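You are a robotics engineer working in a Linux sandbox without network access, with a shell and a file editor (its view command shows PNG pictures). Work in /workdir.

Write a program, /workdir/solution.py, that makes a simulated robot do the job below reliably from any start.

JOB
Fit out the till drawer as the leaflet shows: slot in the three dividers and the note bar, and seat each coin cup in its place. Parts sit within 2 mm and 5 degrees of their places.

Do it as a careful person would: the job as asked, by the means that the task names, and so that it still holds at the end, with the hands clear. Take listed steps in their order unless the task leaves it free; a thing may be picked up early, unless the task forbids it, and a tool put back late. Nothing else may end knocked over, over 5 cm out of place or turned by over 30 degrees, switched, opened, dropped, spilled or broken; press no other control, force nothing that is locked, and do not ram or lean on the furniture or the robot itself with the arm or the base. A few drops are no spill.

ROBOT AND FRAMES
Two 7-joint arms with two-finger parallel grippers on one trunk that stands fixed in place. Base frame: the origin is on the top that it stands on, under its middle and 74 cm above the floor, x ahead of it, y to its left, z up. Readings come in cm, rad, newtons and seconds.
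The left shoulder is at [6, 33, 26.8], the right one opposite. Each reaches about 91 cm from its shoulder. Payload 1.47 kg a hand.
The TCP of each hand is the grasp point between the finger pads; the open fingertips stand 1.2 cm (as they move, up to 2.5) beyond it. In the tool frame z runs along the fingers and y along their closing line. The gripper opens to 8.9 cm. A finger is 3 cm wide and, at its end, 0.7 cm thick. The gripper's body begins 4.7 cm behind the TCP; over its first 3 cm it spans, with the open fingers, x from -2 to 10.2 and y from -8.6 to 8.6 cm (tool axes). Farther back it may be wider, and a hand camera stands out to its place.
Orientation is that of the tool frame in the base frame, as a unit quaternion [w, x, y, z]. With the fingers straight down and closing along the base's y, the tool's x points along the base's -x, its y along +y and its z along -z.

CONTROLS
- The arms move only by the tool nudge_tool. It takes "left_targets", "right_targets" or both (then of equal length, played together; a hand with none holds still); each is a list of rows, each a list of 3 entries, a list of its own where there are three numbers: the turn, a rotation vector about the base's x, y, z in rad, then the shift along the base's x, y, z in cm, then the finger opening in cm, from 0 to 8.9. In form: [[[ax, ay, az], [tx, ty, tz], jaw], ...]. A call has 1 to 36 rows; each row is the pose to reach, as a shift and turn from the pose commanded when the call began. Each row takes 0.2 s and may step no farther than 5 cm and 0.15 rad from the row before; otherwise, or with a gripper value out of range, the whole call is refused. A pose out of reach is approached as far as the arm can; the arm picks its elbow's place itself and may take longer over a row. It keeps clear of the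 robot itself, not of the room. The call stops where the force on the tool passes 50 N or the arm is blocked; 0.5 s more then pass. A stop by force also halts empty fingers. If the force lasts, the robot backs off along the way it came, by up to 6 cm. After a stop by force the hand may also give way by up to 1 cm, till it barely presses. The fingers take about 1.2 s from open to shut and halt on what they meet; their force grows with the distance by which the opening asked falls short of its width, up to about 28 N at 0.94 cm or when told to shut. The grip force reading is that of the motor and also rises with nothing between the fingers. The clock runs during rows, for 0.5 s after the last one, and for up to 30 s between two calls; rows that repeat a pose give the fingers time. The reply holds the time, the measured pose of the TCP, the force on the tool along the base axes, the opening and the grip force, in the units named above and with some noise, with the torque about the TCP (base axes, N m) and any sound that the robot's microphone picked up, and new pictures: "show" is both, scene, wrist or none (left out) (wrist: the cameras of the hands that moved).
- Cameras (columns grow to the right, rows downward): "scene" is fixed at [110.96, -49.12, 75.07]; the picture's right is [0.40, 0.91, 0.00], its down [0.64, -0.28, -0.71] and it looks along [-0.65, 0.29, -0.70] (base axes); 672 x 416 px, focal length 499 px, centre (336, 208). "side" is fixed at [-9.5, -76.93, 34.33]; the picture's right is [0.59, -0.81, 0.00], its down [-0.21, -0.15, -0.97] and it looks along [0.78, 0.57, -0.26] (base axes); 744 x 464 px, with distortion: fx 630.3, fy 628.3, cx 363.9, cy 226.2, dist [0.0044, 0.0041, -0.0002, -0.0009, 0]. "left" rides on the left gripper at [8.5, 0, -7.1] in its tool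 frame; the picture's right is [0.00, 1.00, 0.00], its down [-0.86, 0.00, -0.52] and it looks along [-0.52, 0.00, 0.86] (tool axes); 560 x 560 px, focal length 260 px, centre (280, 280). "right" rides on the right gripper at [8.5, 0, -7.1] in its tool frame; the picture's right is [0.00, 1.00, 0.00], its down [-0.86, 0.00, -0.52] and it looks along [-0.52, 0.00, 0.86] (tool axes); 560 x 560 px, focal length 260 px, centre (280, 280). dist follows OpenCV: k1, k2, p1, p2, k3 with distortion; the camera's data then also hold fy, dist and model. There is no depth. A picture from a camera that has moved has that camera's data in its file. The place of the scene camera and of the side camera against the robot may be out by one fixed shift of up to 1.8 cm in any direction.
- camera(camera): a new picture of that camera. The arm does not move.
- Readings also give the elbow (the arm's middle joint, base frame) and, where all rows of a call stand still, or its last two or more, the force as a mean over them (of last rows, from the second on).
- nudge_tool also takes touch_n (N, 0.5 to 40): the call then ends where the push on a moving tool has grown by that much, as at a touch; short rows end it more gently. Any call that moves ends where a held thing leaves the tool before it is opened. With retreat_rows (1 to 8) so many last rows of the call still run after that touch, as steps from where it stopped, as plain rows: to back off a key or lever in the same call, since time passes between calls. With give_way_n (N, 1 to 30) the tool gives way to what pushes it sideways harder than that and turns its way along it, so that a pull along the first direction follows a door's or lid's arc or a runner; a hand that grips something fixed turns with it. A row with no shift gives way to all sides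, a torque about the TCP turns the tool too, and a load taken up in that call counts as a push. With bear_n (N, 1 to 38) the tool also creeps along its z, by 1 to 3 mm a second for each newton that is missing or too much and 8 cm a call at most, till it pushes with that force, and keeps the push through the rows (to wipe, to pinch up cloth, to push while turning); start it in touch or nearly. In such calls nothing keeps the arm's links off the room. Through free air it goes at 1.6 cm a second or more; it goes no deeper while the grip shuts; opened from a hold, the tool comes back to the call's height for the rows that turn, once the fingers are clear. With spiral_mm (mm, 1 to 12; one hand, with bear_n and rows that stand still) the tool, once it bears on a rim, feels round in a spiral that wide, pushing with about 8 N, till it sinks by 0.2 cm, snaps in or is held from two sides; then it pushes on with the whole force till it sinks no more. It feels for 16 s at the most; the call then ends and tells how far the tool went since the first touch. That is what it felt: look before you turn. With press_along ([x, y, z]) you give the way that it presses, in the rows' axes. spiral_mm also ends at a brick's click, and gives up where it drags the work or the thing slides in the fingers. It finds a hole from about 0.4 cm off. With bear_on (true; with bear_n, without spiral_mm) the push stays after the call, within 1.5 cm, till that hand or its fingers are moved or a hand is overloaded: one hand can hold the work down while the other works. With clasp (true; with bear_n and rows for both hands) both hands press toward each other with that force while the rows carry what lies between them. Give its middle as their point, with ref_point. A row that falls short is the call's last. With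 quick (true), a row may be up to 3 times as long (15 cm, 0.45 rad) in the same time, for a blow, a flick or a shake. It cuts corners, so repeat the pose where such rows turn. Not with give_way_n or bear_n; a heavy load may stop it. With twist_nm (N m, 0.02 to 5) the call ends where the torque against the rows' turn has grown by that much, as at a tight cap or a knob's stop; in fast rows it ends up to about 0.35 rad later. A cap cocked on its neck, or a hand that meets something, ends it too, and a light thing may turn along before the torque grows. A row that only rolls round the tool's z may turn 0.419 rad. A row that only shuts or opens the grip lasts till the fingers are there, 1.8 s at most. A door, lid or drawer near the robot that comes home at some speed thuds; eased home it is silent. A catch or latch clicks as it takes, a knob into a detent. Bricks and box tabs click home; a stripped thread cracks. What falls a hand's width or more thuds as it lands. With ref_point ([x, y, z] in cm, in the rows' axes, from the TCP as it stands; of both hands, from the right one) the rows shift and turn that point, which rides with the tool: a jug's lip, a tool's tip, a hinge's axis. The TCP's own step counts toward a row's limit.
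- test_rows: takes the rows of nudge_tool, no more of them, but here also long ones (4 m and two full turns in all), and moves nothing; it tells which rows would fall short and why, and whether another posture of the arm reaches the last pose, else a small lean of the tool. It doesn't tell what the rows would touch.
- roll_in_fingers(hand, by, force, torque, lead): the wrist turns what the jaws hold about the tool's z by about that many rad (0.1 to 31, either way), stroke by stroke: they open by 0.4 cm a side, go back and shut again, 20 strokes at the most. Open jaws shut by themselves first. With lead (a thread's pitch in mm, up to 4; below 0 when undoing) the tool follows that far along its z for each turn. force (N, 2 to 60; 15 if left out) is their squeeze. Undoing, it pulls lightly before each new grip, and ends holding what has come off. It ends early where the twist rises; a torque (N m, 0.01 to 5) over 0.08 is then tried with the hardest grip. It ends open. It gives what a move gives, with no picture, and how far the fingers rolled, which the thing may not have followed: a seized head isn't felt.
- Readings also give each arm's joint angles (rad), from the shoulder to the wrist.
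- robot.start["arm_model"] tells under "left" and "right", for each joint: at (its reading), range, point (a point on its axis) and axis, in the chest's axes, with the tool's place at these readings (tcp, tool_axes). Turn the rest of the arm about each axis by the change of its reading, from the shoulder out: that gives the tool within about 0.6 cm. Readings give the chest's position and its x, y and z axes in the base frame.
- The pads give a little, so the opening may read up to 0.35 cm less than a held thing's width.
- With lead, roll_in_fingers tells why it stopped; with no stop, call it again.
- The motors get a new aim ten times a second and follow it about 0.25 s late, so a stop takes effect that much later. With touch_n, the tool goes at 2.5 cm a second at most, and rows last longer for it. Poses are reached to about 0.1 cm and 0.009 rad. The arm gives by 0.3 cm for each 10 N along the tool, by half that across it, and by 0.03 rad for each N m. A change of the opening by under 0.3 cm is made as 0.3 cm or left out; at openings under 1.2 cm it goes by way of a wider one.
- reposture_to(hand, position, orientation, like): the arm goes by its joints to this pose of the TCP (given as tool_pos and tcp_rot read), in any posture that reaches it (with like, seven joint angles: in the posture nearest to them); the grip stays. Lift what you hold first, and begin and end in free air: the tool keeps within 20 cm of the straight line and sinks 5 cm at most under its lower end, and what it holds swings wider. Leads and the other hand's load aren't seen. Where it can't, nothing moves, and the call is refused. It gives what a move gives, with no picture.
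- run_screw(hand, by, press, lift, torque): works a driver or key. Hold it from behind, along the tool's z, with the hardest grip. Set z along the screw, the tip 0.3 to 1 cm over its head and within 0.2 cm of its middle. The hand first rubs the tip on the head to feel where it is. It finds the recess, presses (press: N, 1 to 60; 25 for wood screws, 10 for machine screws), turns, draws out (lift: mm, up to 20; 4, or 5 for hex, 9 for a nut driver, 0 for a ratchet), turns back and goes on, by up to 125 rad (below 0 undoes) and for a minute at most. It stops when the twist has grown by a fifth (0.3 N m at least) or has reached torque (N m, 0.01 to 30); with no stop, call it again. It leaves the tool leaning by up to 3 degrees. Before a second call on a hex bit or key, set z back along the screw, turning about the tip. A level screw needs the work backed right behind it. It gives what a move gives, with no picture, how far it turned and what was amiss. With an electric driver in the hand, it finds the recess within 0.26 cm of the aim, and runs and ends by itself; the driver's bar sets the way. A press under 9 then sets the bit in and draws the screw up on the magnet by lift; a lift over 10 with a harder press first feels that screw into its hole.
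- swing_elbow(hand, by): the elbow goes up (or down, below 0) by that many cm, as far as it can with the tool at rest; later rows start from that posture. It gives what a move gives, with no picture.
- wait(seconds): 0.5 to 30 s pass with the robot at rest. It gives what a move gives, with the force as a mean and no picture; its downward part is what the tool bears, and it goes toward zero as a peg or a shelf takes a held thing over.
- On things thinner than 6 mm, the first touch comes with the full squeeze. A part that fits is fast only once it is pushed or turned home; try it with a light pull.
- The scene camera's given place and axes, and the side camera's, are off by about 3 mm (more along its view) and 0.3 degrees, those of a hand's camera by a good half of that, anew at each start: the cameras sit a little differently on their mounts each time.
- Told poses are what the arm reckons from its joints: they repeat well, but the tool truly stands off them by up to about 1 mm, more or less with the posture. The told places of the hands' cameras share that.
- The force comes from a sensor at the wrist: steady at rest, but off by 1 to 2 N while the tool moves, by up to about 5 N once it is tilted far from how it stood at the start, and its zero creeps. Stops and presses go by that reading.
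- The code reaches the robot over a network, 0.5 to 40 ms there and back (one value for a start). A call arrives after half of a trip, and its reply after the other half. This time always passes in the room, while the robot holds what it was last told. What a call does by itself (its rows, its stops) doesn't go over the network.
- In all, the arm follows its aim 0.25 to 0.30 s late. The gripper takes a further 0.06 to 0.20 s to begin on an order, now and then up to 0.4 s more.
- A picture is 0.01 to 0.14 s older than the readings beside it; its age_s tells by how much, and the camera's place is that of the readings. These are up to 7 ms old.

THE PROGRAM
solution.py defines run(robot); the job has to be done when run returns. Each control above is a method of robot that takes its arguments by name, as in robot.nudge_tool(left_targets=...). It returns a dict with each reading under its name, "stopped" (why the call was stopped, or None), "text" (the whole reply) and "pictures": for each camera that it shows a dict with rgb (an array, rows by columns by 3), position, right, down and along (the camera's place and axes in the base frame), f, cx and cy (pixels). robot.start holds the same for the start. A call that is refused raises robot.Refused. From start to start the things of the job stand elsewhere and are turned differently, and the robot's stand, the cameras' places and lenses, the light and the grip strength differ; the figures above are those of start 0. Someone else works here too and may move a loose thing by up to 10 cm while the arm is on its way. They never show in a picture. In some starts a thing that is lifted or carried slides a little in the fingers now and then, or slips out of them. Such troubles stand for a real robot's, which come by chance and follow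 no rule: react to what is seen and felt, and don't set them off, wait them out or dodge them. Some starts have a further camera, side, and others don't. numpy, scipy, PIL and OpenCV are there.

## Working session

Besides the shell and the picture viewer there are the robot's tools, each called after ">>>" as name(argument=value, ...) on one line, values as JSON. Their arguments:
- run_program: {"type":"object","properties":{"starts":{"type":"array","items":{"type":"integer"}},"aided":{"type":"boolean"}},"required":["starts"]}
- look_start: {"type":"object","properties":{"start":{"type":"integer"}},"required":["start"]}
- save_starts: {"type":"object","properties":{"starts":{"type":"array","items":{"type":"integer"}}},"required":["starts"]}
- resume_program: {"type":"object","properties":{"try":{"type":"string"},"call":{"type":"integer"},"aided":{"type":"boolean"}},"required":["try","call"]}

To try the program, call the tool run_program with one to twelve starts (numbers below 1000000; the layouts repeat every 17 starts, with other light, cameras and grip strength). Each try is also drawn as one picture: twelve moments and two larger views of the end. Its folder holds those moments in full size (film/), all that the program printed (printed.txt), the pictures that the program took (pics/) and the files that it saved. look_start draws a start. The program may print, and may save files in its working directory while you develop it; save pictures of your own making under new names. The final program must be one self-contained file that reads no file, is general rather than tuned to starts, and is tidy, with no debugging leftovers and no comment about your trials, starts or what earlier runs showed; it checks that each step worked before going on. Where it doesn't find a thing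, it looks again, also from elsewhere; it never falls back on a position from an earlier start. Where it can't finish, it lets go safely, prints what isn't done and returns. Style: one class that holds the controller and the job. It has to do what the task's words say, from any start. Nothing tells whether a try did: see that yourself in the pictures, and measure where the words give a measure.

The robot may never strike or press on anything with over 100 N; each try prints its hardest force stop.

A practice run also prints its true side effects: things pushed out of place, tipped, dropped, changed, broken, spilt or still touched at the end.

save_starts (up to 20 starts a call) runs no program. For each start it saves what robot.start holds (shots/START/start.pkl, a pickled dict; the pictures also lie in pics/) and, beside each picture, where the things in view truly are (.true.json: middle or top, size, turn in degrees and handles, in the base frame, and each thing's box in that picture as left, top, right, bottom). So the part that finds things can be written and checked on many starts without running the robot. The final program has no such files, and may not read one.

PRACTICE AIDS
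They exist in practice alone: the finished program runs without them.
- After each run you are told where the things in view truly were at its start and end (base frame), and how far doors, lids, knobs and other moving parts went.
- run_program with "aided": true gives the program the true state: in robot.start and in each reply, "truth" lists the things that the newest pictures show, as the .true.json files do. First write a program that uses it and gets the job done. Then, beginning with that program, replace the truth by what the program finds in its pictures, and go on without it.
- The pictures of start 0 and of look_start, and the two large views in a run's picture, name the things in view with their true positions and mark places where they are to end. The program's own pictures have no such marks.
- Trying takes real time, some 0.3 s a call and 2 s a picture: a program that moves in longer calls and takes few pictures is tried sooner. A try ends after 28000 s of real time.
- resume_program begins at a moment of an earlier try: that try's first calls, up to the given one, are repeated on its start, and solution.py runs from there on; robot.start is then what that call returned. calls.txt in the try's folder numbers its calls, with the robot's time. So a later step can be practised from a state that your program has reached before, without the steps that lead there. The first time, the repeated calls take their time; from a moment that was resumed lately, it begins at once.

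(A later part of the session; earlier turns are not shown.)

```bash
cd /workdir && cat src/a_geometry.py && cat build.sh rs.sh lg.sh
```

```text
"""Fit out the till drawer: coin divider, two note dividers, note bar, then the three coin cups.

Every thing has a model of edges and boxes. Its pose is found by fitting the edges to the pictures
of the hand cameras. The right hand does the work and the left hand lends a second view.
Lengths are in cm, angles in rad, and poses are 4 x 4 matrices in the base frame.
"""
from copy import copy
from itertools import islice, product
from types import SimpleNamespace

import cv2
import numpy as np
from scipy.optimize import least_squares
from scipy.spatial import cKDTree
from scipy.spatial.transform import Rotation

# The drawer's frame: origin on the table under its middle, x to the right, y away from the knob.
OUTER_X, OUTER_Y, INNER_X, INNER_Y = 12.27, 11.97, 11.4, 11.1
RIM_Z, FLOOR_Z, FITTED_TOP = 5.6, 0.6, 6.1
GROOVE_DEPTH, PLAY = 0.4, 0.05
NOTE_X, COIN_Y, BAR_Y, CUP_Y = 3.9, -5.2, 4.0, -8.3
CUP_X = {"red": -7.8, "yellow": 0.0, "blue": 7.8}

# A part's frame: origin under its middle, z up, and y the line along which the jaws close on it.
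DIVIDER_HEIGHT, DIVIDER_HALF, NOTCH_DEPTH = 4.5, 0.3, 0.8
BAR_HEIGHT, BAR_HALF = 1.8, 0.6
CUP_HALF_X, CUP_HALF_Y, CUP_RIM, CUP_WALL, CUP_TAPER = 2.72, 3.52, 3.4, 0.27, 0.08
TAB_TOP, TAB_HALF = 4.8, 0.235
BOARD_TOP = 1.2

# The rack's frame: origin on the table under its middle, y along its slots, x toward the bar's rests.
RACK_HALF_X, RACK_HALF_Y, RACK_TOP = 9.25, 13.25, 1.8
SLOT_X, SLOT_FLOOR, REST_X, REST_TOP = (-6.52, -2.21, 2.1), 0.6, 6.5, 2.6

# Each cup's hue, its tolerance at full saturation and the least saturation, once birch has its own tint.
CUP_HUES = {"red": (0, 20, 0.4), "yellow": (50, 21, 0.46), "blue": (224, 32, 0.34)}
BIRCH_TINT = np.array([1.08, 1.0, 0.87])

CAMERA_IN_TOOL = np.array([8.5, 0.0, -7.0])
JAW_OPEN = 8.9
PAD_IN_TOOL, FLANGE_IN_TOOL, FINGER_HALF = 1.2, -24.7, 1.65
HANDOVER = (38, -17, 21)
# How far a held part may be off its known pose in the fingers: shifts and turns in its own axes.
FIRM_GRIP = (0.08, 0.05, 0.08, 0.003, 0.006, 0.004)
# How far the drawer may be off where it was last seen, likewise.
DRAWER_PLAY = (0.2, 0.2, 0.1, 0.002, 0.002, 0.01)
# Spots to look at, which between them cover the right hand's part of the table.
LOOKOUTS = [(28, -21), (53, -19), (77, -22), (40, -31), (40, -9), (65, -31), (65, -9), (20, -9), (84, -10), (84, -31)]
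TABLE_EDGE = -41
# The shares of a part's edges that the pictures bear out at a fair match and at a very good one.
FAIR_MATCH, SURE_MATCH = 0.8, 0.87
MOST_STEPS, MOST_TROUBLES = 90, 10
UP = np.array([0.0, 0.0, 1.0])


# ---------------------------------------------------------------------------------------- poses

def make_pose(shift=(0, 0, 0), turn=(0, 0, 0)):
    pose = np.eye(4)
    pose[:3, :3] = Rotation.from_rotvec(turn).as_matrix()
    pose[:3, 3] = shift
    return pose


def inverse(pose):
    result = np.eye(4)
    result[:3, :3] = pose[:3, :3].T
    result[:3, 3] = -pose[:3, 3] @ pose[:3, :3]
    return result


def transform(pose, points):
    return np.asarray(points, float) @ pose[:3, :3].T + pose[:3, 3]


def moved(pose, shift=(0, 0, 0), turn=(0, 0, 0)):
    """The pose shifted, and turned about its own origin, in base axes."""
    result = make_pose(turn=turn) @ pose
    result[:3, 3] = pose[:3, 3] + shift
    return result


def turned(pose, point, turn):
    """The pose turned about a point, in base axes."""
    return make_pose(point, turn) @ make_pose(-np.asarray(point, float)) @ pose


def backed(pose, distance):
    """A tool's pose drawn back along its fingers."""
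    return pose @ make_pose((0, 0, -distance))


def difference(goal, start):
    """The shift and the turn, in base axes, that lead from start to goal."""
    turn = Rotation.from_matrix(goal[:3, :3] @ start[:3, :3].T).as_rotvec()
    return goal[:3, 3] - start[:3, 3], turn


def offset(pose, reference):
    """Shift and turn of a pose in the reference's own axes, as six numbers."""
    return np.concatenate(difference(inverse(reference) @ pose, np.eye(4)))


def unit(vectors):
    return vectors / np.maximum(np.linalg.norm(vectors, axis=-1, keepdims=True), 1e-9)


def wrap(angle):
    return (angle + np.pi) % (2 * np.pi) - np.pi


def heading(vector):
    return np.arctan2(vector[1], vector[0])


def direction(yaw):
    return np.array([np.cos(yaw), np.sin(yaw), 0.0])


def hand_pose(position, yaw, lean=0.0):
    """Fingers down, the camera looking along the heading yaw, the fingertips leaning that way."""
    return make_pose(position, (0, 0, yaw)) @ make_pose(turn=(0, np.pi - lean, 0))


def viewing_pose(camera_position, yaw, lean=0.0):
    return hand_pose(camera_position, yaw, lean) @ make_pose(-CAMERA_IN_TOOL)


# --------------------------------------------------------------------------------------- shapes

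def outline(points):
    return list(zip(points, points[1:] + points[:1]))


def rectangle(half_x, half_y, z):
    return [(-half_x, -half_y, z), (half_x, -half_y, z), (half_x, half_y, z), (-half_x, half_y, z)]


def prism_edges(profile, half):
    """Edges of an outline in x and z that is drawn out along y."""
    near, far = ([(x, y, z) for x, z in profile] for y in (-half, half))
    return outline(near) + outline(far) + list(zip(near, far))


def wall_boxes(outer_x, outer_y, inner_x, inner_y, floor, rim):
    boxes = [((-outer_x, -outer_y, 0), (outer_x, outer_y, floor))]
    for side in (-1, 1):
        boxes.append(((side * inner_x, -outer_y, 0), (side * outer_x, outer_y, rim)))
        boxes.append(((-outer_x, side * inner_y, 0), (outer_x, side * outer_y, rim)))
    return boxes


def box_corners(boxes):
    return boxes[:, list(product((0, 1), repeat=3)), (0, 1, 2)].reshape(-1, 3)


def make_shape(edges, boxes):
    """A shape has edges to be seen by, boxes that hide what lies behind, and dots for the hand to keep off."""
    boxes = np.sort(np.array(boxes, float), axis=1)
    low, high = boxes[:, 0].min(0), boxes[:, 1].max(0)
    dots = [np.linspace(a, b, 2 + int(np.linalg.norm(np.subtract(b, a)) / 0.7)) for a, b in edges]
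    return SimpleNamespace(edges=np.array(edges, float), boxes=boxes, dots=np.concatenate([*dots, box_corners(boxes)]),
                           high=high, middle=(low + high) / 2, corners=box_corners(np.array([(low, high)])))


def slat_shape(length, half, height, cuts=(), veneer=0.0):
    """A slat with cuts (x, half width, lower and upper end of the wood left), ordered along x.

    A dark veneer makes the light top look narrower than the slat.
    """
    spans, x = [], -length / 2
    for middle, width, low, high in cuts:
        spans += [(x, middle - width, 0, height), (middle - width, middle + width, low, high)]
        x = middle + width
    spans.append((x, length / 2, 0, height))
    profile = [(x, low) for a, b, low, _ in spans for x in (a, b)]
    profile += [(x, high) for a, b, _, high in spans[::-1] for x in (b, a)]
    profile = [point for point in profile if profile.count(point) == 1]
    edges = np.array(prism_edges(profile, half))
    edges[np.all(edges[..., 2] == height, axis=1)] *= (1, 1 - veneer / half, 1)
    return make_shape(edges, [((a, -half, low), (b, half, high)) for a, b, low, high in spans])


def drawer_shape():
    narrow, wide = DIVIDER_HALF + PLAY, BAR_HALF + PLAY
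    edges = outline(rectangle(OUTER_X, OUTER_Y, RIM_Z))
    edges += list(zip(rectangle(OUTER_X, OUTER_Y, FLOOR_Z), rectangle(OUTER_X, OUTER_Y, RIM_Z)))
    boxes = wall_boxes(OUTER_X, OUTER_Y, INNER_X + GROOVE_DEPTH, INNER_Y + GROOVE_DEPTH, FLOOR_Z, RIM_Z)
    boxes.append(((-1.1, -OUTER_Y - 2, 1.7), (1.1, -OUTER_Y, 3.9)))
    walls = (([0, 1, 2], INNER_X, INNER_Y, ((-NOTE_X, narrow), (NOTE_X, narrow))),
             ([1, 0, 2], INNER_Y, INNER_X, ((COIN_Y, narrow), (BAR_Y, wide))))
    for (axes, end, distance, grooves), side in product(walls, (-1, 1)):
        face, back = side * distance, side * (distance + GROOVE_DEPTH)
        lips = [middle + way * width for middle, width in grooves for way in (-1, 1)]
        lands = list(zip([-end] + lips[1::2], lips[::2] + [end]))
        lines = [((a, face, RIM_Z), (b, face, RIM_Z)) for a, b in lands]
        lines += [((a, back, RIM_Z), (b, back, RIM_Z)) for a, b in zip(lips[::2], lips[1::2])]
        lines += [((a, face, RIM_Z), (a, back, RIM_Z)) for a in lips]
        lines += [((a, face, RIM_Z), (a, face, FLOOR_Z + 0.5)) for a in lips]
        edges += list(np.array(lines)[..., axes])
        boxes += list(np.array([((a, face, 0), (b, back, RIM_Z)) for a, b in lands])[..., axes])
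    return make_shape(edges, boxes)


def rack_shape():
    """Only the edges of tops count, as the dark sides may not stand out from the table."""
    half_width, half_length = 0.33, 11.95
    edges = outline(rectangle(RACK_HALF_X, RACK_HALF_Y, RACK_TOP))
    boxes = wall_boxes(RACK_HALF_X, RACK_HALF_Y, -SLOT_X[0] + half_width, half_length, SLOT_FLOOR, RACK_TOP)
    for x, next_x in zip(SLOT_X, (*SLOT_X[1:], RACK_HALF_X)):
        edges += list(np.add(outline(rectangle(half_width, half_length, RACK_TOP)), (x, 0, 0)))
        boxes.append(((x + half_width, -RACK_HALF_Y, 0), (next_x - half_width, RACK_HALF_Y, RACK_TOP)))
    for y in (-7, 7):
        edges += list(np.add(outline(rectangle(1.5, 0.5, REST_TOP)), (REST_X, y, 0)))
        boxes.append(((REST_X - 1.5, y - 0.5, RACK_TOP), (REST_X + 1.5, y + 0.5, REST_TOP)))
    return make_shape(edges, boxes)


def cup_shape():
    inner_x, inner_y, shoulder = CUP_HALF_X - CUP_WALL, CUP_HALF_Y - CUP_WALL, CUP_RIM - 0.08
    tab = [(-inner_x, 0.1), (-inner_x, shoulder), (-1.6, shoulder), (-1.2, TAB_TOP)]
    tab += [(-x, z) for x, z in tab[::-1]]
    edges = [(a, b) for a, b in prism_edges(tab, TAB_HALF) if min(abs(a[0]), abs(b[0])) < inner_x]
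    edges += outline(rectangle(CUP_HALF_X, CUP_HALF_Y, CUP_RIM)) + outline(rectangle(inner_x, inner_y, CUP_RIM))
    foot = rectangle(CUP_HALF_X - CUP_TAPER, CUP_HALF_Y - CUP_TAPER, 0)
    edges += outline(foot) + list(zip(foot, rectangle(CUP_HALF_X - 0.04, CUP_HALF_Y - 0.04, CUP_RIM)))
    boxes = wall_boxes(CUP_HALF_X - CUP_TAPER, CUP_HALF_Y - CUP_TAPER, inner_x, inner_y, CUP_WALL, CUP_RIM)
    boxes += [((-inner_x, -TAB_HALF, 0), (inner_x, TAB_HALF, shoulder)),
              ((-1.2, -TAB_HALF, 0), (1.2, TAB_HALF, TAB_TOP))]
    return make_shape(edges, boxes)


def fingertip_reach(jaw):
    """How far the fingertips stand beyond the TCP at this opening."""
    return np.interp(jaw, (0, 2.5, 5, 7, JAW_OPEN), (2.4, 2.45, 2.25, 1.85, 1.2))


def gripper_boxes(jaw):
    """The hand as boxes in the tool frame; the camera is the last of them."""
    tip, boxes = fingertip_reach(jaw), []
    for side in (-1, 1):
        pad = side * jaw / 2
        for half, thick, upper, lower in ((FINGER_HALF, 0.75, tip - 1.7, tip), (FINGER_HALF, 1.3, tip - 4.0, tip - 1.7),
                                          (2.0, 2.2, tip - 5.2, tip - 4.0), (2.0, 4.6, -7.0, tip - 5.2)):
            boxes.append(((-half, pad, upper), (half, pad + side * thick, lower)))
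    boxes += [((-4.0, -6.0, -25.0), (4.0, 6.0, -5.0)), ((4.0, -2.5, -12.0), (10.2, 2.5, -4.7))]
    return np.sort(np.array(boxes), axis=1)


DRAWER = drawer_shape()
RACK = rack_shape()
CUP = cup_shape()
COIN_DIVIDER = slat_shape(23.5, DIVIDER_HALF, DIVIDER_HEIGHT,
                          [(x, DIVIDER_HALF + PLAY, 0, DIVIDER_HEIGHT / 2) for x in (-NOTE_X, NOTE_X)], 0.06)
NOTE_DIVIDER = slat_shape(22.9, DIVIDER_HALF, DIVIDER_HEIGHT,
                          [(COIN_Y, DIVIDER_HALF + PLAY, DIVIDER_HEIGHT / 2, DIVIDER_HEIGHT),
                           (BAR_Y, BAR_HALF + PLAY, 0, DIVIDER_HEIGHT - NOTCH_DEPTH)])
NOTE_BAR = slat_shape(23.5, BAR_HALF, BAR_HEIGHT)


def make_part(name, shape, places=(), homes=(), colour=None):
    """A thing of the job. places are its right poses in the drawer, homes those that it may have in the rack.

    Its pose counts only while it is known. origin is where it was first seen, seat the place that it has been put in.
    """
    return SimpleNamespace(name=name, shape=shape, places=places, homes=homes, colour=colour,
                           pose=np.eye(4), known=False, origin=None, seat=None)


def make_parts():
    """The parts in the order of the leaflet. Their homes allow for a rack that is taken the wrong way round."""
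    def either_way(position, yaw):
        return [make_pose(position, (yaw + turn) * UP) for turn in (0, np.pi)]

    slots = [pose for x in (*SLOT_X, REST_X) for pose in either_way((x, 0, SLOT_FLOOR), np.pi / 2)]
    rests = [make_pose((x, 0, REST_TOP), np.pi / 2 * UP) for x in (-REST_X, REST_X)]
    note_places = [make_pose((x, 0, FLOOR_Z), np.pi / 2 * UP) for x in (-NOTE_X, NOTE_X)]
    bar_places = either_way((0, BAR_Y, FLOOR_Z + DIVIDER_HEIGHT - NOTCH_DEPTH), 0)
    return [make_part("coin divider", COIN_DIVIDER, either_way((0, COIN_Y, FLOOR_Z), 0), slots[::2]),
            make_part("first note divider", NOTE_DIVIDER, note_places, slots),
            make_part("second note divider", NOTE_DIVIDER, note_places, slots),
            make_part("note bar", NOTE_BAR, bar_places, rests),
            *(make_part(colour + " cup", CUP, either_way((x, CUP_Y, FLOOR_Z), np.pi / 2), colour=colour)
              for colour, x in CUP_X.items())]


def sighted(thing, pose):
    thing.pose, thing.known = pose, True
    if thing.origin is None:
        thing.origin = pose[:3, 3]


def middle_of(thing):
    return transform(thing.pose, thing.shape.middle)


def top_of(thing):
    return transform(thing.pose, thing.shape.dots)[:, 2].max()


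def flips(shape, pose):
    """The pose, and the three others in which the shape fills the same box."""
    return [turned(pose, transform(pose, shape.middle), np.pi * axis) for axis in (0 * UP, *pose[:3, :3].T)]


def floor_under(part):
    """The height to which the fingers must not come down, since a cup may stand on or against its board."""
    on_table = transform(part.pose, part.shape.corners)[:, 2].min() < 0.4 and part.pose[2, 2] > 0.99
    return BOARD_TOP if part.shape is CUP and not on_table else 0.0


def grounded(shape, pose, z=0.0):
    """The pose raised or lowered till the shape's lowest point is at the height z."""
    return moved(pose, (z - transform(pose, shape.dots)[:, 2].min()) * UP)


def apart(shape, pose, other):
    """How far the shape's corners move at the most from one pose to the other."""
    return np.linalg.norm(transform(pose, shape.corners) - transform(other, shape.corners), axis=1).max()


def pinches(axis, pads, width, openings):
    """The ways to close the jaws along one of a part's axes, from all round it, with the pads' middle at a pad.

    Each has the tool's pose in the part's frame. Later pads and openings count as second best.
    """
    closing, across = np.eye(3)[axis], np.eye(3)[[axis - 2, axis - 1]]
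    grasps = []
    for (rank, pad), (tight, opening) in product(enumerate(pads), enumerate(openings)):
        for side, angle in product((1, -1), np.arange(64) * np.pi / 32):
            tool, along = make_pose(pad), np.array([np.cos(angle), np.sin(angle)]) @ across
            tool[:3, :3] = np.stack([np.cross(side * closing, along), side * closing, along], 1)
            grasps.append(SimpleNamespace(tool=backed(tool, PAD_IN_TOOL), width=width, opening=opening,
                                          cost=0.25 * rank + 0.6 * tight))
    return grasps


def seating_grasps(shape):
    """The ways to hold a shape so that it can go into the drawer, the deepest first."""
    if shape is CUP:
        pads = [(x, 0, z + abs(x)) for z in (CUP_RIM - 0.7, CUP_RIM + 0.1) for x in (0, -0.4, 0.4)]
        return [grasp for grasp in pinches(1, pads, 2 * TAB_HALF, [1.9]) if grasp.tool[2, 2] < -0.7]
    width, z = 2 * shape.high[1], max(shape.high[2] - 1.5, 1.0)
    pads = [(x, 0, z + rise) for x in (0, -1.2, 1.2, -2.4, 2.4, -4, 4) for rise in (0, 0.3)]
    return [grasp for grasp in pinches(1, pads, width, [width + 1.8]) if grasp.tool[2, 2] < -0.87]


def cup_grasps():
    """The ways to hold a cup by its outside, however it lies: by two walls, or between rim and bottom."""
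    grasps = []
    for axis, half in enumerate((CUP_HALF_X, CUP_HALF_Y)):
        far = (CUP_HALF_Y, CUP_HALF_X)[axis] - 0.8
        spots = [*product((0, -1.5, 1.5), (1.9, 2.4, 1.2)), *product((-far, far), (2.6, 0.8))]
        pads = [np.roll((0, shift), axis).tolist() + [z] for shift, z in spots]
        grasps += pinches(axis, pads, 2 * half - 0.08, [2 * half + 1.8, 2 * half + 1.0])
    for x, y in product((0, -1.8, 1.8), (-2.5, 2.5, -2.9, 2.9)):
        grasps += [grasp for grasp in pinches(2, [(x, y, CUP_RIM / 2)], CUP_RIM, [CUP_RIM + 1.8, CUP_RIM + 1.0])
                   if np.dot(grasp.tool[:2, 2], (x, y)) < -0.5 * np.hypot(x, y)]
    return grasps


def slat_grasps(shape, leans=(0, -0.2, 0.2)):
    """The ways to hold a slat anywhere along it, however it lies: by its faces, or by its edges, also askew."""
    by_faces = [(roll, depth, 0.1 * rank) for roll in (-np.pi / 2, np.pi / 2)
                for rank, depth in enumerate(np.array([2.7, 1.5, 1.1]).clip(0, shape.high[2] - 0.2) - shape.middle[2])]
    by_edges = [(roll + skew, abs(np.cos(skew)) * shape.high[1] + abs(np.sin(skew)) * shape.middle[2] + beyond,
                 0.3 + 4 * abs(skew) + 0.5 * rank) for roll, skew in product((0, np.pi), (0, -0.25, 0.25, -0.5, 0.5))
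                for rank, beyond in enumerate((0.7, -0.1, -0.22))]
    along, grasps = np.eye(3)[0], []
    for (roll, depth, cost), lean, side in product(by_faces + by_edges, leans, (1, -1)):
        inward = np.array([0, np.cos(roll), np.sin(roll)])
        closing, fingers = side * np.cross(along, inward), np.cos(lean) * inward + np.sin(lean) * along
        width = 2 * np.abs(closing) @ (shape.high - shape.middle)
        for x, room in product(np.linspace(-10.5, 10.5, 15), (1.6, 0.8)):
            tool = make_pose(shape.middle + x * along + (depth - FINGER_HALF * abs(lean)) * inward)
            tool[:3, :3] = np.stack([np.cross(closing, fingers), closing, fingers], 1)
            grasps.append(SimpleNamespace(tool=backed(tool, fingertip_reach(width)), width=width, opening=width + room,
                                          cost=cost + 0.1 * abs(x) + 4 * abs(lean) - room))
    return grasps


def end_grasps(shape, end):
    """The two ways to hold one end of a slat with the fingers along it."""
    width, pad = 2 * shape.high[1], (end * (shape.high[0] - 1.5), 0, shape.middle[2])
    return [grasp for grasp in pinches(1, [pad], width, [width + 3]) if end * grasp.tool[0, 2] < -0.999]


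def offered(shape, end, roll):
    """The pose in which a slat changes hands: one end is raised toward the left arm, and it is rolled from upright."""
    pose = make_pose(HANDOVER, 1.9 * UP) @ make_pose(turn=(0, -0.6, 0)) @ make_pose(turn=(roll, 0, 0))
    return pose @ make_pose(turn=(end < 0) * np.pi * UP) @ make_pose(-shape.middle)


def gripped(grip, grasp):
    """The part's pose in the tool frame as the pads force it: it can only slide and turn between them."""
    slide = offset(inverse(grip), grasp.tool) * (1, 0, 1, 0, 1, 0)
    return inverse(grasp.tool @ make_pose(slide[:3], slide[3:]))


def lean_of(pose):
    """How far a tool's fingers point away from straight down."""
    return np.arccos(np.clip(-pose[2, 2], -1, 1))


def hand_corners(pose, jaw):
    return transform(pose, box_corners(gripper_boxes(jaw)))


def hands_apart(pose, other):
    """The least distance between the middle lines of two hands and their cameras."""
    points = [(0, 0, z) for z in range(-35, 1, 5)] + [CAMERA_IN_TOOL]
    return cKDTree(transform(pose, points)).query(transform(other, points))[0].min()


def within(points, pose, boxes, margin):
    """Which of the points lie within the margin of one of the boxes at this pose."""
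    local = transform(inverse(pose), points)[:, None]
    return np.all((local > boxes[:, 0] - margin) & (local < boxes[:, 1] + margin), axis=2).any(axis=1)


def buried(shape, pose, things):
    """The share of a shape's core that lies inside the things or under the table's top."""
    core = transform(pose, shape.middle + (shape.dots - shape.middle) * (0.95, 0.2, 0.6))
    return np.any([core[:, 2] < 0, *(within(core, t.pose, t.shape.boxes, 0) for t in things)], axis=0).mean()


def hovers(shape, pose, things):
    """Whether a shape at this pose is clearly off the things and the table."""
    dots = transform(moved(pose, -0.3 * UP), shape.dots)
    return dots[:, 2].min() > 0.3 and not any(within(dots, t.pose, t.shape.boxes, 0.3).any() for t in things)


def rested(shape, pose, things):
    """The pose raised by the little that it may have been seen too low, till it lies on the things or the table."""
    for rise in np.arange(0, 0.31, 0.03):
        dots = transform(moved(pose, rise * UP), shape.dots)
        if dots[:, 2].min() > 0 and not any(within(dots, t.pose, t.shape.boxes, -0.01).any() for t in things):
            return moved(pose, rise * UP)
    return pose


def hand_clears(pose, jaw, things, floor=0.0, margin=0.12):
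    """Whether the hand at this pose and opening is clear of the things and above the floor."""
    boxes, corners = gripper_boxes(jaw), hand_corners(pose, jaw)
    return corners[:, 2].min() > floor + margin and not any(
        within(corners, thing.pose, thing.shape.boxes, margin).any()
        or within(transform(thing.pose, thing.shape.dots), pose, boxes, margin).any() for thing in things)

#!/bin/sh
# build.sh [final]
cd /workdir
if [ "$1" = final ]; then cat src/[a-y]_*.py > solution.py; else cat src/[a-z]_*.py > solution.py; fi
python -c "import ast;ast.parse(open('solution.py').read())" && wc -l solution.py
#!/bin/sh
# rs.sh RUN CALL ['extra python'] : dev build that resumes with the state saved at "STEP CALL" of that run
cd /workdir; ./build.sh
python -c "print('STATE =', open('runs/$1/s$2.pkl','rb').read())" >> solution.py
printf '%s\n' "$3" >> solution.py
python -c "import ast;ast.parse(open('solution.py').read())"
#!/bin/sh
# lg.sh RUN [from-pattern] : the notable lines of a run
awk -v p="${2:-.}" '$0~p{f=1} f' runs/$1/dev.txt | awk '/^STEP/{s=$2;next} {print s, $0}' | grep '!!\|real\|DROP\|drag\|finger_rest\|search_\|plan.*w [0-9]\|choose: None\|Error\|File' | sed 's/|.* d/ d/; s/ note divider/ note/' | cut -c1-125
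```

```bash
cd /workdir && cat src/e_look.py
```

```text
    # ---- looking

    def look(self, hand="right", slack=0.04):
        picture = self.robot.camera(camera=hand)["pictures"][hand]
        hands = [(self.tool(h), gripper_boxes(self.width(h))[:-1 if h == hand else None]) for h in self.shoulder]
        return make_view(picture, self.mount[hand], hands, slack)

    def known(self, but=None):
        return [thing for thing in (self.drawer, self.rack, *self.parts) if thing.known and thing is not but]

    def look_at(self, target, yaw, distance=22):
        """A view of the target along the heading yaw, with the hand tilted as far as the reach asks for."""
        self.untwist()
        upright = viewing_pose(target + distance * (UP - 0.33 * direction(yaw)), yaw)
        axis = direction(heading(target - self.shoulder["right"]) - np.pi / 2)
        tilt = min(np.arange(-3, 8) / 10,
                   key=lambda tilt: abs(tilt) + self.awkwardness(turned(upright, target, tilt * axis)))
        self.travel(turned(upright, target, tilt * axis))
        return self.look()

    def views_of(self, spot, count=2):
        """Two or three views of a spot on the table from different sides. They are kept till something is moved."""
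        yaws = (np.pi / 2, np.pi, 4.2)[:count]
        for yaw in sorted(yaws, key=lambda yaw: abs(wrap(yaw - self.yaw(self.tool())))):
            if (spot, yaw) not in self.lookout_views:
                self.lookout_views[spot, yaw] = self.look_at(np.array([*spot, 4.0]), yaw)
        return [self.lookout_views[spot, yaw] for yaw in yaws]

    def lookouts(self, thing):
        """The spots to look at: nearest first to where the thing was last seen, if it ever was."""
        if thing.origin is not None:
            return sorted(LOOKOUTS, key=lambda spot: np.linalg.norm(middle_of(thing)[:2] - spot))
        first = LOOKOUTS[1 if thing.shape is DRAWER else 2 if thing.shape is CUP else 0]
        return sorted(LOOKOUTS, key=lambda spot: spot != first)

    def set_drawer(self, pose):
        self.drawer.pose = pose
        for part in self.parts:
            if part.seat is not None:
                part.pose = pose @ part.seat

    def match_drawer(self, view, poses):
        """Take the drawer to be where it fits the view best, starting from the poses. Gives the agreement."""
        best = (0.0, self.drawer.pose)
        for pose in poses:
            self.set_drawer(make_pose((*pose[:2, 3], 0), heading(pose[:3, 0]) * UP))
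            match = best_match([view], self.drawer, self.known(), [self.drawer.pose], level_moves(0.7, 0.03),
                               (0.3, 0.3, 0.2, 0.003, 0.003, 0.03))
            best = max(best, match, key=lambda match: match[0])
        self.set_drawer(best[1])
        return best[0]

    def find_drawer(self):
        """Look for the drawer from one spot after another, then check it from right above it."""
        before = self.drawer.pose
        for spot in self.lookouts(self.drawer):
            target = np.array([*spot, RIM_Z])
            for yaw in (np.pi, np.pi, 1.5 * np.pi):
                view = self.look_at(target, yaw, 27)
                found = outline_matches(view, DRAWER, target, 20, [], 2)
                poses = [pose @ make_pose(turn=quarter * np.pi / 2 * UP) for pose in found for quarter in range(4)]
                if self.match_drawer(view, poses) > 0.68 and np.linalg.norm((middle_of(self.drawer) - target)[:2]) < 7:
                    sighted(self.drawer, self.drawer.pose)
                    return view
                self.set_drawer(before)
                target = found[0][:3, 3] + RIM_Z * UP
                if np.linalg.norm(target[:2] - spot) > 16:
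                    break
        raise RuntimeError("the drawer is nowhere to be seen")

    def calibrate(self):
        """Find the drawer, and by views of it from three sides how the camera sits and tints."""
        views = [self.find_drawer()]
        views += [self.look_at(middle_of(self.drawer), yaw, 25) for yaw in (1.5 * np.pi, 0.5 * np.pi)]
        self.set_drawer(make_pose((*self.drawer.pose[:2, 3], 0), heading(self.drawer.pose[:3, 0]) * UP))
        if min(register(view, self.drawer, []) for view in views) < 0.7:
            raise RuntimeError("the drawer did not keep still")
        fit(views, [(self.drawer, (1, 1, 0.02, 0.001, 0.001, 0.1))], calibrate=True)
        floor = transform(self.drawer.pose, list(product(range(-6, 7), range(-6, 7), [FLOOR_Z])))
        tint = np.median(sample(views[0].rgb, project(views[0], floor)[None])[0], axis=0)
        self.mount["right"].gain = BIRCH_TINT * tint[1] / tint
        self.calibrated = True

    def find_rack(self):
        """Look for the rack from one spot after another, and for the slats that stand in it."""
        options = level_moves(0.6, 0.03), (0.3, 0.3, 0.05, 0.003, 0.003, 0.03)
        for spot in self.lookouts(self.rack):
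            views = self.views_of(spot)
            poses = [pose @ make_pose(turn=turn * UP) for view in views
                     for pose in outline_matches(view, RACK, spot, 14, self.known(), 2) for turn in (0, np.pi)]
            score, pose = best_match(views, self.rack, self.known(), poses, *options)
            if score > 0.5:
                break
        else:
            raise RuntimeError("the rack is nowhere to be seen")
        sighted(self.rack, pose)
        for part in self.parts:
            if not part.known:
                homes = [pose @ home for home in part.homes if buried(part.shape, pose @ home, self.known(self.rack)) < 0.15]
                score, found = best_match(views, part, self.known(), homes,
                                          level_moves(0.3, 0.01), (0.3, 0.1, 0.1, 0.02, 0.005, 0.01))
                if score > 0.8:
                    sighted(part, found)
        self.rack.pose = best_match(views, self.rack, self.known(), [pose, pose @ make_pose(turn=np.pi * UP)], *options)[1]

    def search_slat(self, part, spot):
        """The agreement and pose of the best match near the spot for a slat that may lie in any way."""
        views, known = self.views_of(spot, 3), self.known()
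        poses = [flip for pose in slat_matches(views, part.shape, known, 10) for flip in flips(part.shape, pose)]
        poses += [pose for pose in (part.pose, *self.free_places(part)) if buried(part.shape, pose, known) < 0.15]
        score, pose = best_match(views, part, known, poses, level_moves(0.25, 0.01), (0.3, 0.2, 0.2, 0.05, 0.01, 0.01))
        if part.shape is NOTE_BAR:
            pose = max(flips(NOTE_BAR, pose), key=lambda flip: flip[2, 2])
        return score, rested(part.shape, pose, known)

    def search_cup(self, part, spot):
        """The agreement and pose of the best match for a cup near the spot: standing, or else lying in any way."""
        views, known = self.views_of(spot), self.known()
        options = level_moves(0.5, 0.1), (0.3, 0.3, 0.2, 0.05, 0.05, 0.05)
        rests = cup_rests([0], (0, FLOOR_Z, BOARD_TOP, RACK_TOP)) + cup_rests([0.29], [0])
        score, pose = best_match(views, part, known, patch_matches(views, part.colour, rests, 0.01)[:6], *options)
        if score == 0:
            return score, pose
        poses = [rest @ make_pose(turn=heading(pose[:3, 0]) * UP) @ make_pose(-CUP.middle) for rest in rests]
        poses = [moved(p, (transform(pose, CUP_RIM * UP) - transform(p, CUP_RIM * UP)) * (1, 1, 0)) for p in poses]
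        score, pose = best_match(views, part, known, [pose, *poses], *options)
        if score < 0.82:
            views = self.views_of(spot, 3)
            poses = patch_matches(views, part.colour, cup_rests((0, 0.7, np.pi / 2, 2.7), [RACK_TOP]), 0.5)
            score, pose = best_match(views, part, known, [pose, *poses[:24]], *options)
        return score, pose

    def find(self, part, spots):
        """Look for a loose part from one spot after another, and closer at a doubtful match.

        The search ends at a very good match, or at two fair ones that agree.
        """
        search, matches = self.search_cup if part.shape is CUP else self.search_slat, {}
        for spot in spots:
            score, pose = matches[spot] = search(part, spot)
            closer = tuple(transform(pose, part.shape.middle)[:2].round())
            if 0.6 < score < SURE_MATCH and closer not in matches:
                matches[closer] = search(part, closer)
            score, pose = max(matches.values(), key=lambda match: match[0])
            fair = [other for agreed, other in matches.values() if agreed > FAIR_MATCH]
            if score >= SURE_MATCH or len(list(distinct(part.shape, fair))) < len(fair):
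                break
        if score > FAIR_MATCH - 0.05:
            sighted(part, pose)
            for place in self.free_places(part):
                if apart(part.shape, pose, place) < 0.25:
                    part.pose, part.seat = place, inverse(self.drawer.pose) @ place

    def survey(self, due):
        """Find the parts that are due, and the slats among them. A slat that is hidden is taken to lie where it did."""
        for part in due:
            if not part.known:
                self.find(part, self.lookouts(part))
        if not any(part.known for part in due):
            raise RuntimeError(f"the {due[0].name} is nowhere to be seen")
        for part in self.parts:
            if part.shape not in (CUP, due[0].shape) and not part.known:
                self.find(part, self.lookouts(part)[:1])
                part.known = part.origin is not None

    def confirm(self, part):
        """Refine a part's pose in a new view, and make sure that it is still there."""
        views = [self.look(slack=1e-3)]
        if self.held:
            there = self.refit_held(views, *self.held) > 0.4
        else:
            tilt = 0.015 if part.shape is CUP else 0.004
            upright = part.pose[2, 2] > 0.7
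            spread = (0.2, 0.2, 0.08, 0.015, tilt, 0.03) if upright else (0.2, 0.08, 0.2, 0.015, 0.03, tilt)
            score, pose = track(views, part, self.known(), level_moves(0.6, 0.05), spread)
            there = score > 0.55
            part.pose = pose if there else part.pose
        if not there:
            raise RuntimeError(f"the {part.name} is not where it was")
        return views

    def refit_held(self, views, hand="right", doubt=False):
        """Fit the held part anew, and look farther for it where it may have slid in the fingers."""
        hold, tool, others = self.held[hand], self.tool(hand), self.known()
        part, pad = hold.part, transform(tool, (0, 0, PAD_IN_TOOL))
        across, closing, along = tool[:3, :3].T
        slides = np.array([(*0.6 * across, 0, 0, 0), (*0.6 * along, 0, 0, 0), (0, 0, 0, *0.07 * closing)])
        part.pose = tool @ hold.first_grip
        score, pose = track(views, part, others, slides, FIRM_GRIP)
        if score < 0.65 or doubt:
            slips = [*product([0], (-1, 0, 1, 2), np.arange(-4, 5) * 0.13), *product((-1.2, 1.2), (-1, 0, 1), [0])]
            starts = [moved(turned(part.pose, pad, pitch * closing), x * across + z * along) for x, z, pitch in slips]
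            slid = best_match(views, part, others, starts, slides, np.multiply(FIRM_GRIP, (3, 1, 3, 1, 5, 1)))
            score, pose = slid if slid[0] > max(score + (0.05 if doubt else 0.15), 0.55) else (score, pose)
        if hand == "left":
            hold.first_grip = inverse(tool) @ pose
        elif apart(part.shape, pose, part.pose) > 0.3:
            hold.first_grip = gripped(inverse(tool) @ pose, hold.grasp)
        part.pose, hold.grip = pose, inverse(tool) @ pose
        return score

    def track_drawer(self, views):
        score, pose = track(views, self.drawer, self.known(), level_moves(0.7, 0.03), DRAWER_PLAY)
        if score < 0.55:
            raise RuntimeError("the drawer is not where it was")
        self.set_drawer(pose)

    def measure_held(self, part, helped, doubt=False):
        """Fit the held part and the drawer below it in the same pictures, so that the arm's errors drop out."""
        views = [self.look(slack=1e-3)]
        self.track_drawer(views)
        if helped:
            views.append(self.look("left", slack=0.3))
            if register(views[1], self.drawer, self.known()) < 0.6:
                views.pop()
        if self.refit_held(views, doubt=doubt) < 0.45:
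            raise RuntimeError(f"the {part.name} can't be made out in the fingers")
        fit(views, [(part, FIRM_GRIP), (self.drawer, DRAWER_PLAY)], self.known())
        self.set_drawer(self.drawer.pose)
        self.held["right"].grip = inverse(self.tool()) @ part.pose
        return views

    def seat_error(self, views, part):
        """How far the views show a seated part to be off its place; infinite if they don't show it there."""
        score, pose = track(views, part, self.known(), level_moves(0.5, 0.03), (0.1, 0.1, 0.2, 0.01, 0.01, 0.01))
        return apart(part.shape, pose, part.pose) if score > 0.5 else np.inf

    def check_seats(self, parts):
        """Make sure from three sides that the parts sit in their places; those that don't count as loose again."""
        views = self.views_of(tuple(middle_of(self.drawer)[:2].round()), 3)
        self.track_drawer(views[1:2])
        for view in views:
            register(view, self.drawer, self.known())
            view.slack = 1e-3
        astray = [part for part in parts if self.seat_error(views, part) > 0.3]
        for part in astray:
            part.seat, part.known = None, False
        if astray:
            raise RuntimeError(f"the {astray[0].name} does not sit in its place")
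```

```bash
cd /workdir && cat src/f_job.py
```

```text
    # ---- planning

    def free_places(self, part):
        """The part's places in the drawer, but for those that another part has taken or lies across."""
        shaft = np.array([(part.shape.corners[0], part.shape.high + 15 * UP)])
        others = [other for other in self.parts if other.known and other is not part]
        points = [middle_of(other) for other in others if other.seat is not None and other.shape is part.shape]
        points += [dot for other in others if other.seat is None for dot in transform(other.pose, other.shape.dots)]
        poses = [self.drawer.pose @ place for place in part.places]
        return [pose for pose in poses if not within(np.reshape(points, (-1, 3)), pose, shaft, -0.1).any()]

    def resting_places(self, part):
        """Sets of poses in which to leave a cup on the empty rack: upright, nearly so, or open toward the hand's room."""
        if not self.rack.known:
            self.find_rack()
        spots = transform(self.rack.pose, [(-1, y, RACK_TOP) for y in (-7, 0, 7)])
        cups = [middle_of(other) for other in self.known(part) if other.shape is CUP]
        spot = min(spots, key=lambda spot: sum(np.linalg.norm(spot - middle) < 10 for middle in cups) +
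                   1 / np.linalg.norm(spot - self.shoulder["right"]))
        sets = [[grounded(CUP, make_pose(spot, yaw * UP) @ make_pose(turn=tilt * direction(side)), spot[2])
                 for yaw, side in product(np.arange(8) * np.pi / 4, np.arange(4 if tilt else 1) * np.pi / 2)]
                for tilt in (0, 0.3, np.pi / 2)]
        outward = direction(heading(spot - self.shoulder["right"]))
        return [*sets[:2], [pose for pose in sets[2] if pose[:3, 2] @ outward > 0.3]]

    def tried(self, pose):
        """How often about this pose of the hand, or of a dragged part, has been tried in vain."""
        return sum(np.abs(offset(pose, other) / np.repeat([1, 0.2], 3)).max() < 1 for other in self.attempts)

    def strain(self, tool):
        """How unwelcome a pose of the right hand is, near the table; infinite where it is out of the question."""
        if lean_of(tool) > 0.9:
            return np.inf
        worst = max(self.awkwardness(pose) for pose in (tool, backed(tool, 5)))
        return 2 * lean_of(tool) + 3 * worst ** 2 + self.overhang(tool) + self.tried(tool) if worst < 1 else np.inf

    def takes(self, part, grasps, others):
        """The grasps, with their costs, by which the hand gets at the part among the others; the easiest first."""
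        takes = [(grasp.cost + self.strain(part.pose @ grasp.tool), grasp) for grasp in grasps]
        return ((cost, grasp) for cost, grasp in sorted(takes, key=lambda take: take[0]) if np.isfinite(cost) and all(
            hand_clears(backed(part.pose @ grasp.tool, back), jaw, [*others, part], floor_under(part))
            for back, jaw in ((0, grasp.opening), (0, grasp.width + 0.5), (1.5, grasp.opening), (3, grasp.opening))))

    def puts(self, part, takes, goals, margin):
        """The grasps and goals with which the hand can set the part down and let go; the easiest first."""
        puts = [(cost + self.strain(goal @ grasp.tool), grasp, goal) for cost, grasp in takes for goal in goals]
        return ((grasp, goal) for cost, grasp, goal in sorted(puts, key=lambda put: put[0]) if np.isfinite(cost) and all(
            hand_clears(moved(goal @ grasp.tool, rise * UP), grasp.width + 1.2, self.known(part), margin=margin)
            for rise in (0, 1.5, 3)))

    def plan(self, part, grasps, goals):
        """The easiest grasp by which the hand can take the part and bring it to one of the goals, if there is any."""
        takes = islice(self.takes(part, grasps, self.known(part)), 120)
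        for grasp, goal in islice(self.puts(part, takes, goals, 0.12), 15):
            take, load = part.pose @ grasp.tool, transform(inverse(grasp.tool), part.shape.corners)
            fetch = self.route(self.aim["right"], backed(take, 7), self.load())
            if self.reachable(*fetch, take, *self.route(take, goal @ grasp.tool, load)):
                return grasp
        return None

    def open_goals(self, goals, margin=-0.05):
        """Those of the goals that suit the way in which the right hand now holds its part; the easiest first."""
        hold = self.held["right"]
        grasp = SimpleNamespace(tool=inverse(hold.grip), width=hold.width)
        return (goal for _, goal in self.puts(hold.part, [(0, grasp)], goals, margin))

    def choose(self, goals):
        """The easiest of the goals to which the right hand can bring its part, if there is any."""
        for goal in islice(self.open_goals(goals), 10):
            if self.reachable(*self.route(self.aim["right"], goal @ inverse(self.held["right"].grip), self.load())):
                return goal
        return None

    def roomy_shifts(self, part):
        """Ways to slide a part: first those after which it can be taken, and of them lengthwise and untried ones.

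        The drawer or the rack under it may go along where the way is blocked, and must not stray far.
        """
        others, along = self.known(part), direction(heading(part.pose[:3, 0]))
        grasps = cup_grasps() if part.shape is CUP else slat_grasps(part.shape, [0])[::2]
        carrier = min((self.drawer, self.rack), key=lambda thing: np.linalg.norm(middle_of(thing) - middle_of(part)))
        options = []
        for x, y in product((-4, 4, -7, 7, -2, 2, 0), (0, -1.5, 1.5, -3.5, 3.5)):
            shift = x * along + y * np.cross(UP, along)
            way = [moved(part.pose, share * shift + 0.2 * UP) for share in (0.25, 0.5, 0.75, 1)]
            blocked = max(buried(part.shape, pose, others) for pose in way)
            stray = np.linalg.norm(carrier.pose[:3, 3] + shift - carrier.origin)
            allowed = stray < (3 if blocked > 0.02 else 7.5)
            if shift.any() and allowed and transform(way[-1], part.shape.corners)[:, 1].min() > TABLE_EDGE:
                options.append((0.1 * abs(abs(x) - 4) + abs(y) + 30 * blocked + 3 * self.tried(way[-1]), shift))
        options.sort(key=lambda option: option[0])
        trial = copy(part)
        for _, shift in options[:10]:
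            trial.pose = moved(part.pose, shift)
            if any(self.takes(trial, grasps, others)):
                yield shift
        yield from (shift for _, shift in options)

    def finger_rest(self, part, shift):
        """A pose in which the closed fingertips touch the part from above and can go along with it, if any."""
        middle, along = middle_of(part), direction(heading(part.pose[:3, 0]))
        length, width = min(part.shape.high[0], 8), np.abs(np.cross(UP, along) @ part.pose[:3, :3]) @ (
            part.shape.high - part.shape.middle)
        for x, y, quarter in product((0, -0.25, 0.25, -0.5, 0.5), (0, -0.4, 0.4, -0.8, 0.8), (0, 2, 1, 3)):
            spot = middle + x * length * along + y * width * np.cross(UP, along)
            tools = (hand_pose(spot + rise * UP, heading(along) + quarter * np.pi / 2) for rise in np.arange(8, 1, -0.15))
            tool = next((tool for tool in tools if not hand_clears(tool, 0, [part], margin=0)), None)
            if tool is not None and self.strain(tool) + self.strain(moved(tool, shift)) < 4 and all(
                    hand_clears(moved(tool, share * shift), 0, self.known(part)) for share in np.linspace(0, 1, 5)):
                return tool
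        return None

    # ---- taking and letting go

    def grip(self, part, grasp, hand="right"):
        """Bring the open fingers round the part, look at it on the way and between them, and close them."""
        self.lookout_views = {}
        self.confirm(part)
        self.move(backed(part.pose @ grasp.tool, 6), hand=hand)
        try:
            if self.feel_to(part.pose @ grasp.tool, 6, hand=hand) > 0.4:
                raise RuntimeError(f"the fingers met something on the way to the {part.name}")
            self.confirm(part)
            self.set_jaw(0, hand)
            if abs(self.width(hand) - grasp.width) > 0.12 + 0.05 * grasp.width:
                raise RuntimeError(f"the fingers missed the {part.name}")
        except RuntimeError:
            self.attempts.append(part.pose @ grasp.tool)
            self.set_jaw(grasp.opening, hand)
            self.move(backed(self.aim[hand], 6), hand=hand, step=1)
            raise
        grip = gripped(inverse(self.tool(hand)) @ part.pose, grasp)
        self.held[hand] = SimpleNamespace(part=part, grasp=grasp, width=self.width(hand), grip=grip, first_grip=grip)

    def take(self, part, grasp):
        self.jaw["right"] = grasp.opening
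        self.travel(backed(part.pose @ grasp.tool, 7))
        self.grip(part, grasp)
        self.move(moved(self.aim["right"], 2 * UP), step=0.5)

    def let_go(self, hand="right"):
        """Open the fingers and draw them away: upward, or backward from a part that the other hand holds."""
        self.set_jaw(min(self.held.pop(hand).width + 1.2, JAW_OPEN), hand)
        self.move(backed(self.aim[hand], 8) if self.held else moved(self.aim[hand], 4 * UP), hand=hand, step=1)
        self.lookout_views = {}

    def set_down(self, part, goal):
        """Lower the held part onto what lies under the goal and let go of it."""
        self.travel(moved(goal, 5 * UP) @ inverse(self.held["right"].grip))
        self.refit_held([self.look(slack=1e-3)])
        self.feel_to(moved(goal, -0.4 * UP) @ inverse(self.held["right"].grip), 6)
        self.attempts.append(self.tool())
        self.let_go()
        part.known = False

    def drag(self, part):
        """Slide a part that lies too close to other things, with the fingertips on it, to where there is room."""
        for shift in self.roomy_shifts(part):
            tool = self.finger_rest(part, shift)
            if tool is not None:
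                break
        else:
            raise RuntimeError(f"the hand can't get at the {part.name}")
        self.attempts.append(moved(part.pose, shift))
        self.jaw["right"] = 0
        self.travel(backed(tool, 5))
        self.feel_to(backed(tool, -1), 5)
        self.follow(self.path(self.aim["right"], moved(self.aim["right"], shift), "right", 0.4), bear_n=5)
        self.move(backed(self.aim["right"], 5), step=1)
        self.forget()

    # ---- changing the grip on a slat

    def upright_roll(self, tool, grip):
        """The left wrist's roll from this pose that best brings the held slat's top up, after how well it does."""
        angles = np.arange(-2.6, 2.6, 0.05) - self.wrist_roll(tool, "left")
        return max(((tool @ make_pose(turn=angle * UP) @ grip)[2, 2] - 0.01 * abs(angle), angle) for angle in angles)

    def hand_to_left(self):
        """Hold out the slat, and let the left hand take it by one end."""
        hold = self.held["right"]
        part, tool = hold.part, inverse(hold.grip)
        options = []
        for end, roll in product((1, -1), np.arange(16) * np.pi / 8):
            pose = offered(part.shape, end, roll)
            for grasp in end_grasps(part.shape, end):
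                left = pose @ grasp.tool
                crowding = max(0, 11 - np.linalg.norm((grasp.tool - tool)[:3, 3]))
                cost = self.strain(pose @ tool) + 3 * self.awkwardness(left, "left") ** 2 + crowding
                options.append((cost - 5 * self.upright_roll(left, inverse(grasp.tool))[0], pose, grasp))
        for _, pose, grasp in sorted(options, key=lambda option: option[0])[:8]:
            if self.reachable(moved(self.aim["right"], 8 * UP), pose @ tool):
                self.travel(pose @ tool)
                if self.reachable(backed(pose @ grasp.tool, 9), backed(pose @ grasp.tool, -0.5), hand="left"):
                    self.jaw["left"] = grasp.opening
                    self.move(backed(pose @ grasp.tool, 9), hand="left")
                    self.grip(part, grasp, "left")
                    self.let_go()
                    return
        raise RuntimeError(f"the hands can't meet to turn the {part.name}")

    def take_from_left(self):
        """Let the left hand turn its slat upright, and take that from above."""
        hold, start = self.held["left"], self.aim["left"]
        angle = self.upright_roll(start, hold.grip)[1]
        self.move(*(start @ make_pose(turn=share * angle * UP) for share in (0.25, 0.5, 0.75, 1)), hand="left")
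        grasp = self.plan(hold.part, seating_grasps(hold.part.shape), self.free_places(hold.part))
        if grasp is None:
            raise RuntimeError(f"the right hand can't get at the {hold.part.name} in the left one")
        self.jaw["right"] = grasp.opening
        self.move(backed(hold.part.pose @ grasp.tool, 7))
        self.grip(hold.part, grasp)
        self.let_go("left")
        self.park_left()

    # ---- seating

    def line_up(self, part, place, helped):
        """Bring the held part just above its place, as closely as the pictures tell."""
        above = make_pose((RIM_Z + 0.4 - place[2, 3]) * UP) @ place
        for _ in range(4):
            self.measure_held(part, helped)
            if not list(self.open_goals([self.drawer.pose @ place], -0.18)):
                raise RuntimeError(f"the {part.name} has slid too far in the fingers")
            goal = self.drawer.pose @ above @ inverse(self.held["right"].grip)
            shift, turn = difference(goal, self.aim["right"])
            self.feel_to(goal, 6, step=0.5)
            if np.linalg.norm(shift) < 0.15 and np.linalg.norm(turn) < 0.012:
                return

    def lower(self, part, place, helped):
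        """Lower the lined-up part by feel. Tells whether it got home."""
        depth = offset(part.pose, self.drawer.pose @ place)[2]
        for force, most in ((6, 1.3), (6, 6), (10, 6), (14, 6)):
            self.feel_to(moved(self.aim["right"], -min(depth + 0.4, most) * UP), force)
            self.measure_held(part, helped)
            before, error = depth, offset(part.pose, self.drawer.pose @ place)
            depth = error[2]
            if depth < 0.15:
                return True
            if depth > before - 0.15 or abs(error[4]) * part.shape.high[0] > 0.3:
                break
        return False

    def insert(self, part, goal):
        place = inverse(self.drawer.pose) @ goal
        self.travel(moved(goal, (FITTED_TOP + 3.4 - place[2, 3]) * UP) @ inverse(self.held["right"].grip))
        helped = part.shape is not CUP and self.bring_left()
        for _ in range(4):
            self.line_up(part, place, helped)
            if self.lower(part, place, helped):
                break
            self.move(moved(self.aim["right"], (RIM_Z + 1 - part.pose[2, 3]) * UP), step=0.5)
            self.measure_held(part, helped, doubt=True)
        else:
            raise RuntimeError(f"the {part.name} would not go in")
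        part.seat = place
        self.let_go()
        self.set_drawer(self.drawer.pose)
        if helped:
            self.park_left()
        views = [self.look(slack=1e-3)]
        self.track_drawer(views)
        if self.seat_error(views, part) > 0.25:
            self.check_seats([part])

    # ---- the job

    def pick(self, due):
        """Take one of the parts that are due: so that it can be seated, or else in any way; or else make room."""
        due = [part for part in due if self.free_places(part)] or due
        for part in due:
            grasp = self.plan(part, seating_grasps(part.shape), self.free_places(part))
            if grasp:
                return self.take(part, grasp)
        for part in due:
            if part.shape is CUP:
                grasps = cup_grasps() + seating_grasps(CUP)
                plans = (self.plan(part, grasps, goals) for goals in self.resting_places(part))
            else:
                plans = [self.plan(part, slat_grasps(part.shape), [moved(part.pose, 6 * UP)])]
            for grasp in filter(None, plans):
                return self.take(part, grasp)
        return self.drag(due[0])

    def deliver(self):
        """Seat the part in the right hand, or else see to a better grip on it."""
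        hold = self.held["right"]
        goal = self.choose(self.free_places(hold.part)) if abs(inverse(hold.grip)[0, 3]) < 5.5 else None
        if goal is not None:
            return self.insert(hold.part, goal)
        if hold.part.shape is not CUP:
            return self.hand_to_left()
        for goal in map(self.choose, self.resting_places(hold.part)):
            if goal is not None:
                return self.set_down(hold.part, goal)
        raise RuntimeError(f"the {hold.part.name} can't be set down from this grip")

    def next_step(self):
        """Do the next thing that the state of the work asks for. Tells whether the job is finished."""
        loose = [part for part in self.parts if part.seat is None]
        if "left" in self.held:
            self.take_from_left()
        elif not self.calibrated:
            self.make_room()
            self.calibrate()
        elif not self.drawer.known:
            self.find_drawer()
        elif self.held:
            self.deliver()
        elif not loose:
            self.check_seats(self.parts)
            return True
        elif not self.rack.known and loose[0].shape is not CUP:
            self.find_rack()
        else:
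            due = [part for part in loose if part.shape is loose[0].shape]
            self.survey(due)
            if all(part.seat is None for part in due):
                self.untwist()
                self.pick([part for part in due if part.known])
        return False

    def make_room(self):
        """Bring both hands up and the left one out of the way."""
        self.rise(15)
        if not self.held:
            self.jaw["right"] = 0
        self.rise(35, "left")
        self.park_left()
        self.untwist()

    def forget(self):
        """Forget where the things were that may have moved."""
        self.lookout_views = {}
        for thing in (self.drawer, self.rack, *self.parts):
            thing.known = thing.seat is not None or any(thing is hold.part for hold in self.held.values())

    def recover(self):
        """After a trouble: leave a part to the hand that took it last, and make ready to look around."""
        if len(self.held) == 2:
            self.let_go(next(iter(self.held)))
        if "left" not in self.held:
            self.forget()
            self.make_room()

    def give_up(self):
        """Lower what the hands hold till it touches, let go of it, and tell what is left to do."""
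        for hand in list(self.held):
            try:
                self.feel_to(moved(self.aim[hand], -transform(self.held[hand].part.pose, self.held[hand].part.shape.corners)[:, 2].min() * UP), 6, hand=hand)
                self.let_go(hand)
            except (RuntimeError, self.robot.Refused) as trouble:
                print(trouble)
        self.rise(20)
        print("Not done:", ", ".join(part.name for part in self.parts if part.seat is None) or "the last check")

    def run(self):
        troubles, troubled = 0, False
        for _ in range(MOST_STEPS):
            try:
                if troubled:
                    self.recover()
                troubled = False
                if self.next_step():
                    return
            except (RuntimeError, self.robot.Refused) as trouble:
                print(trouble)
                troubles, troubled = troubles + 1, True
                if troubles == MOST_TROUBLES:
                    break
        self.give_up()


def run(robot):
    TillFitter(robot).run()
```

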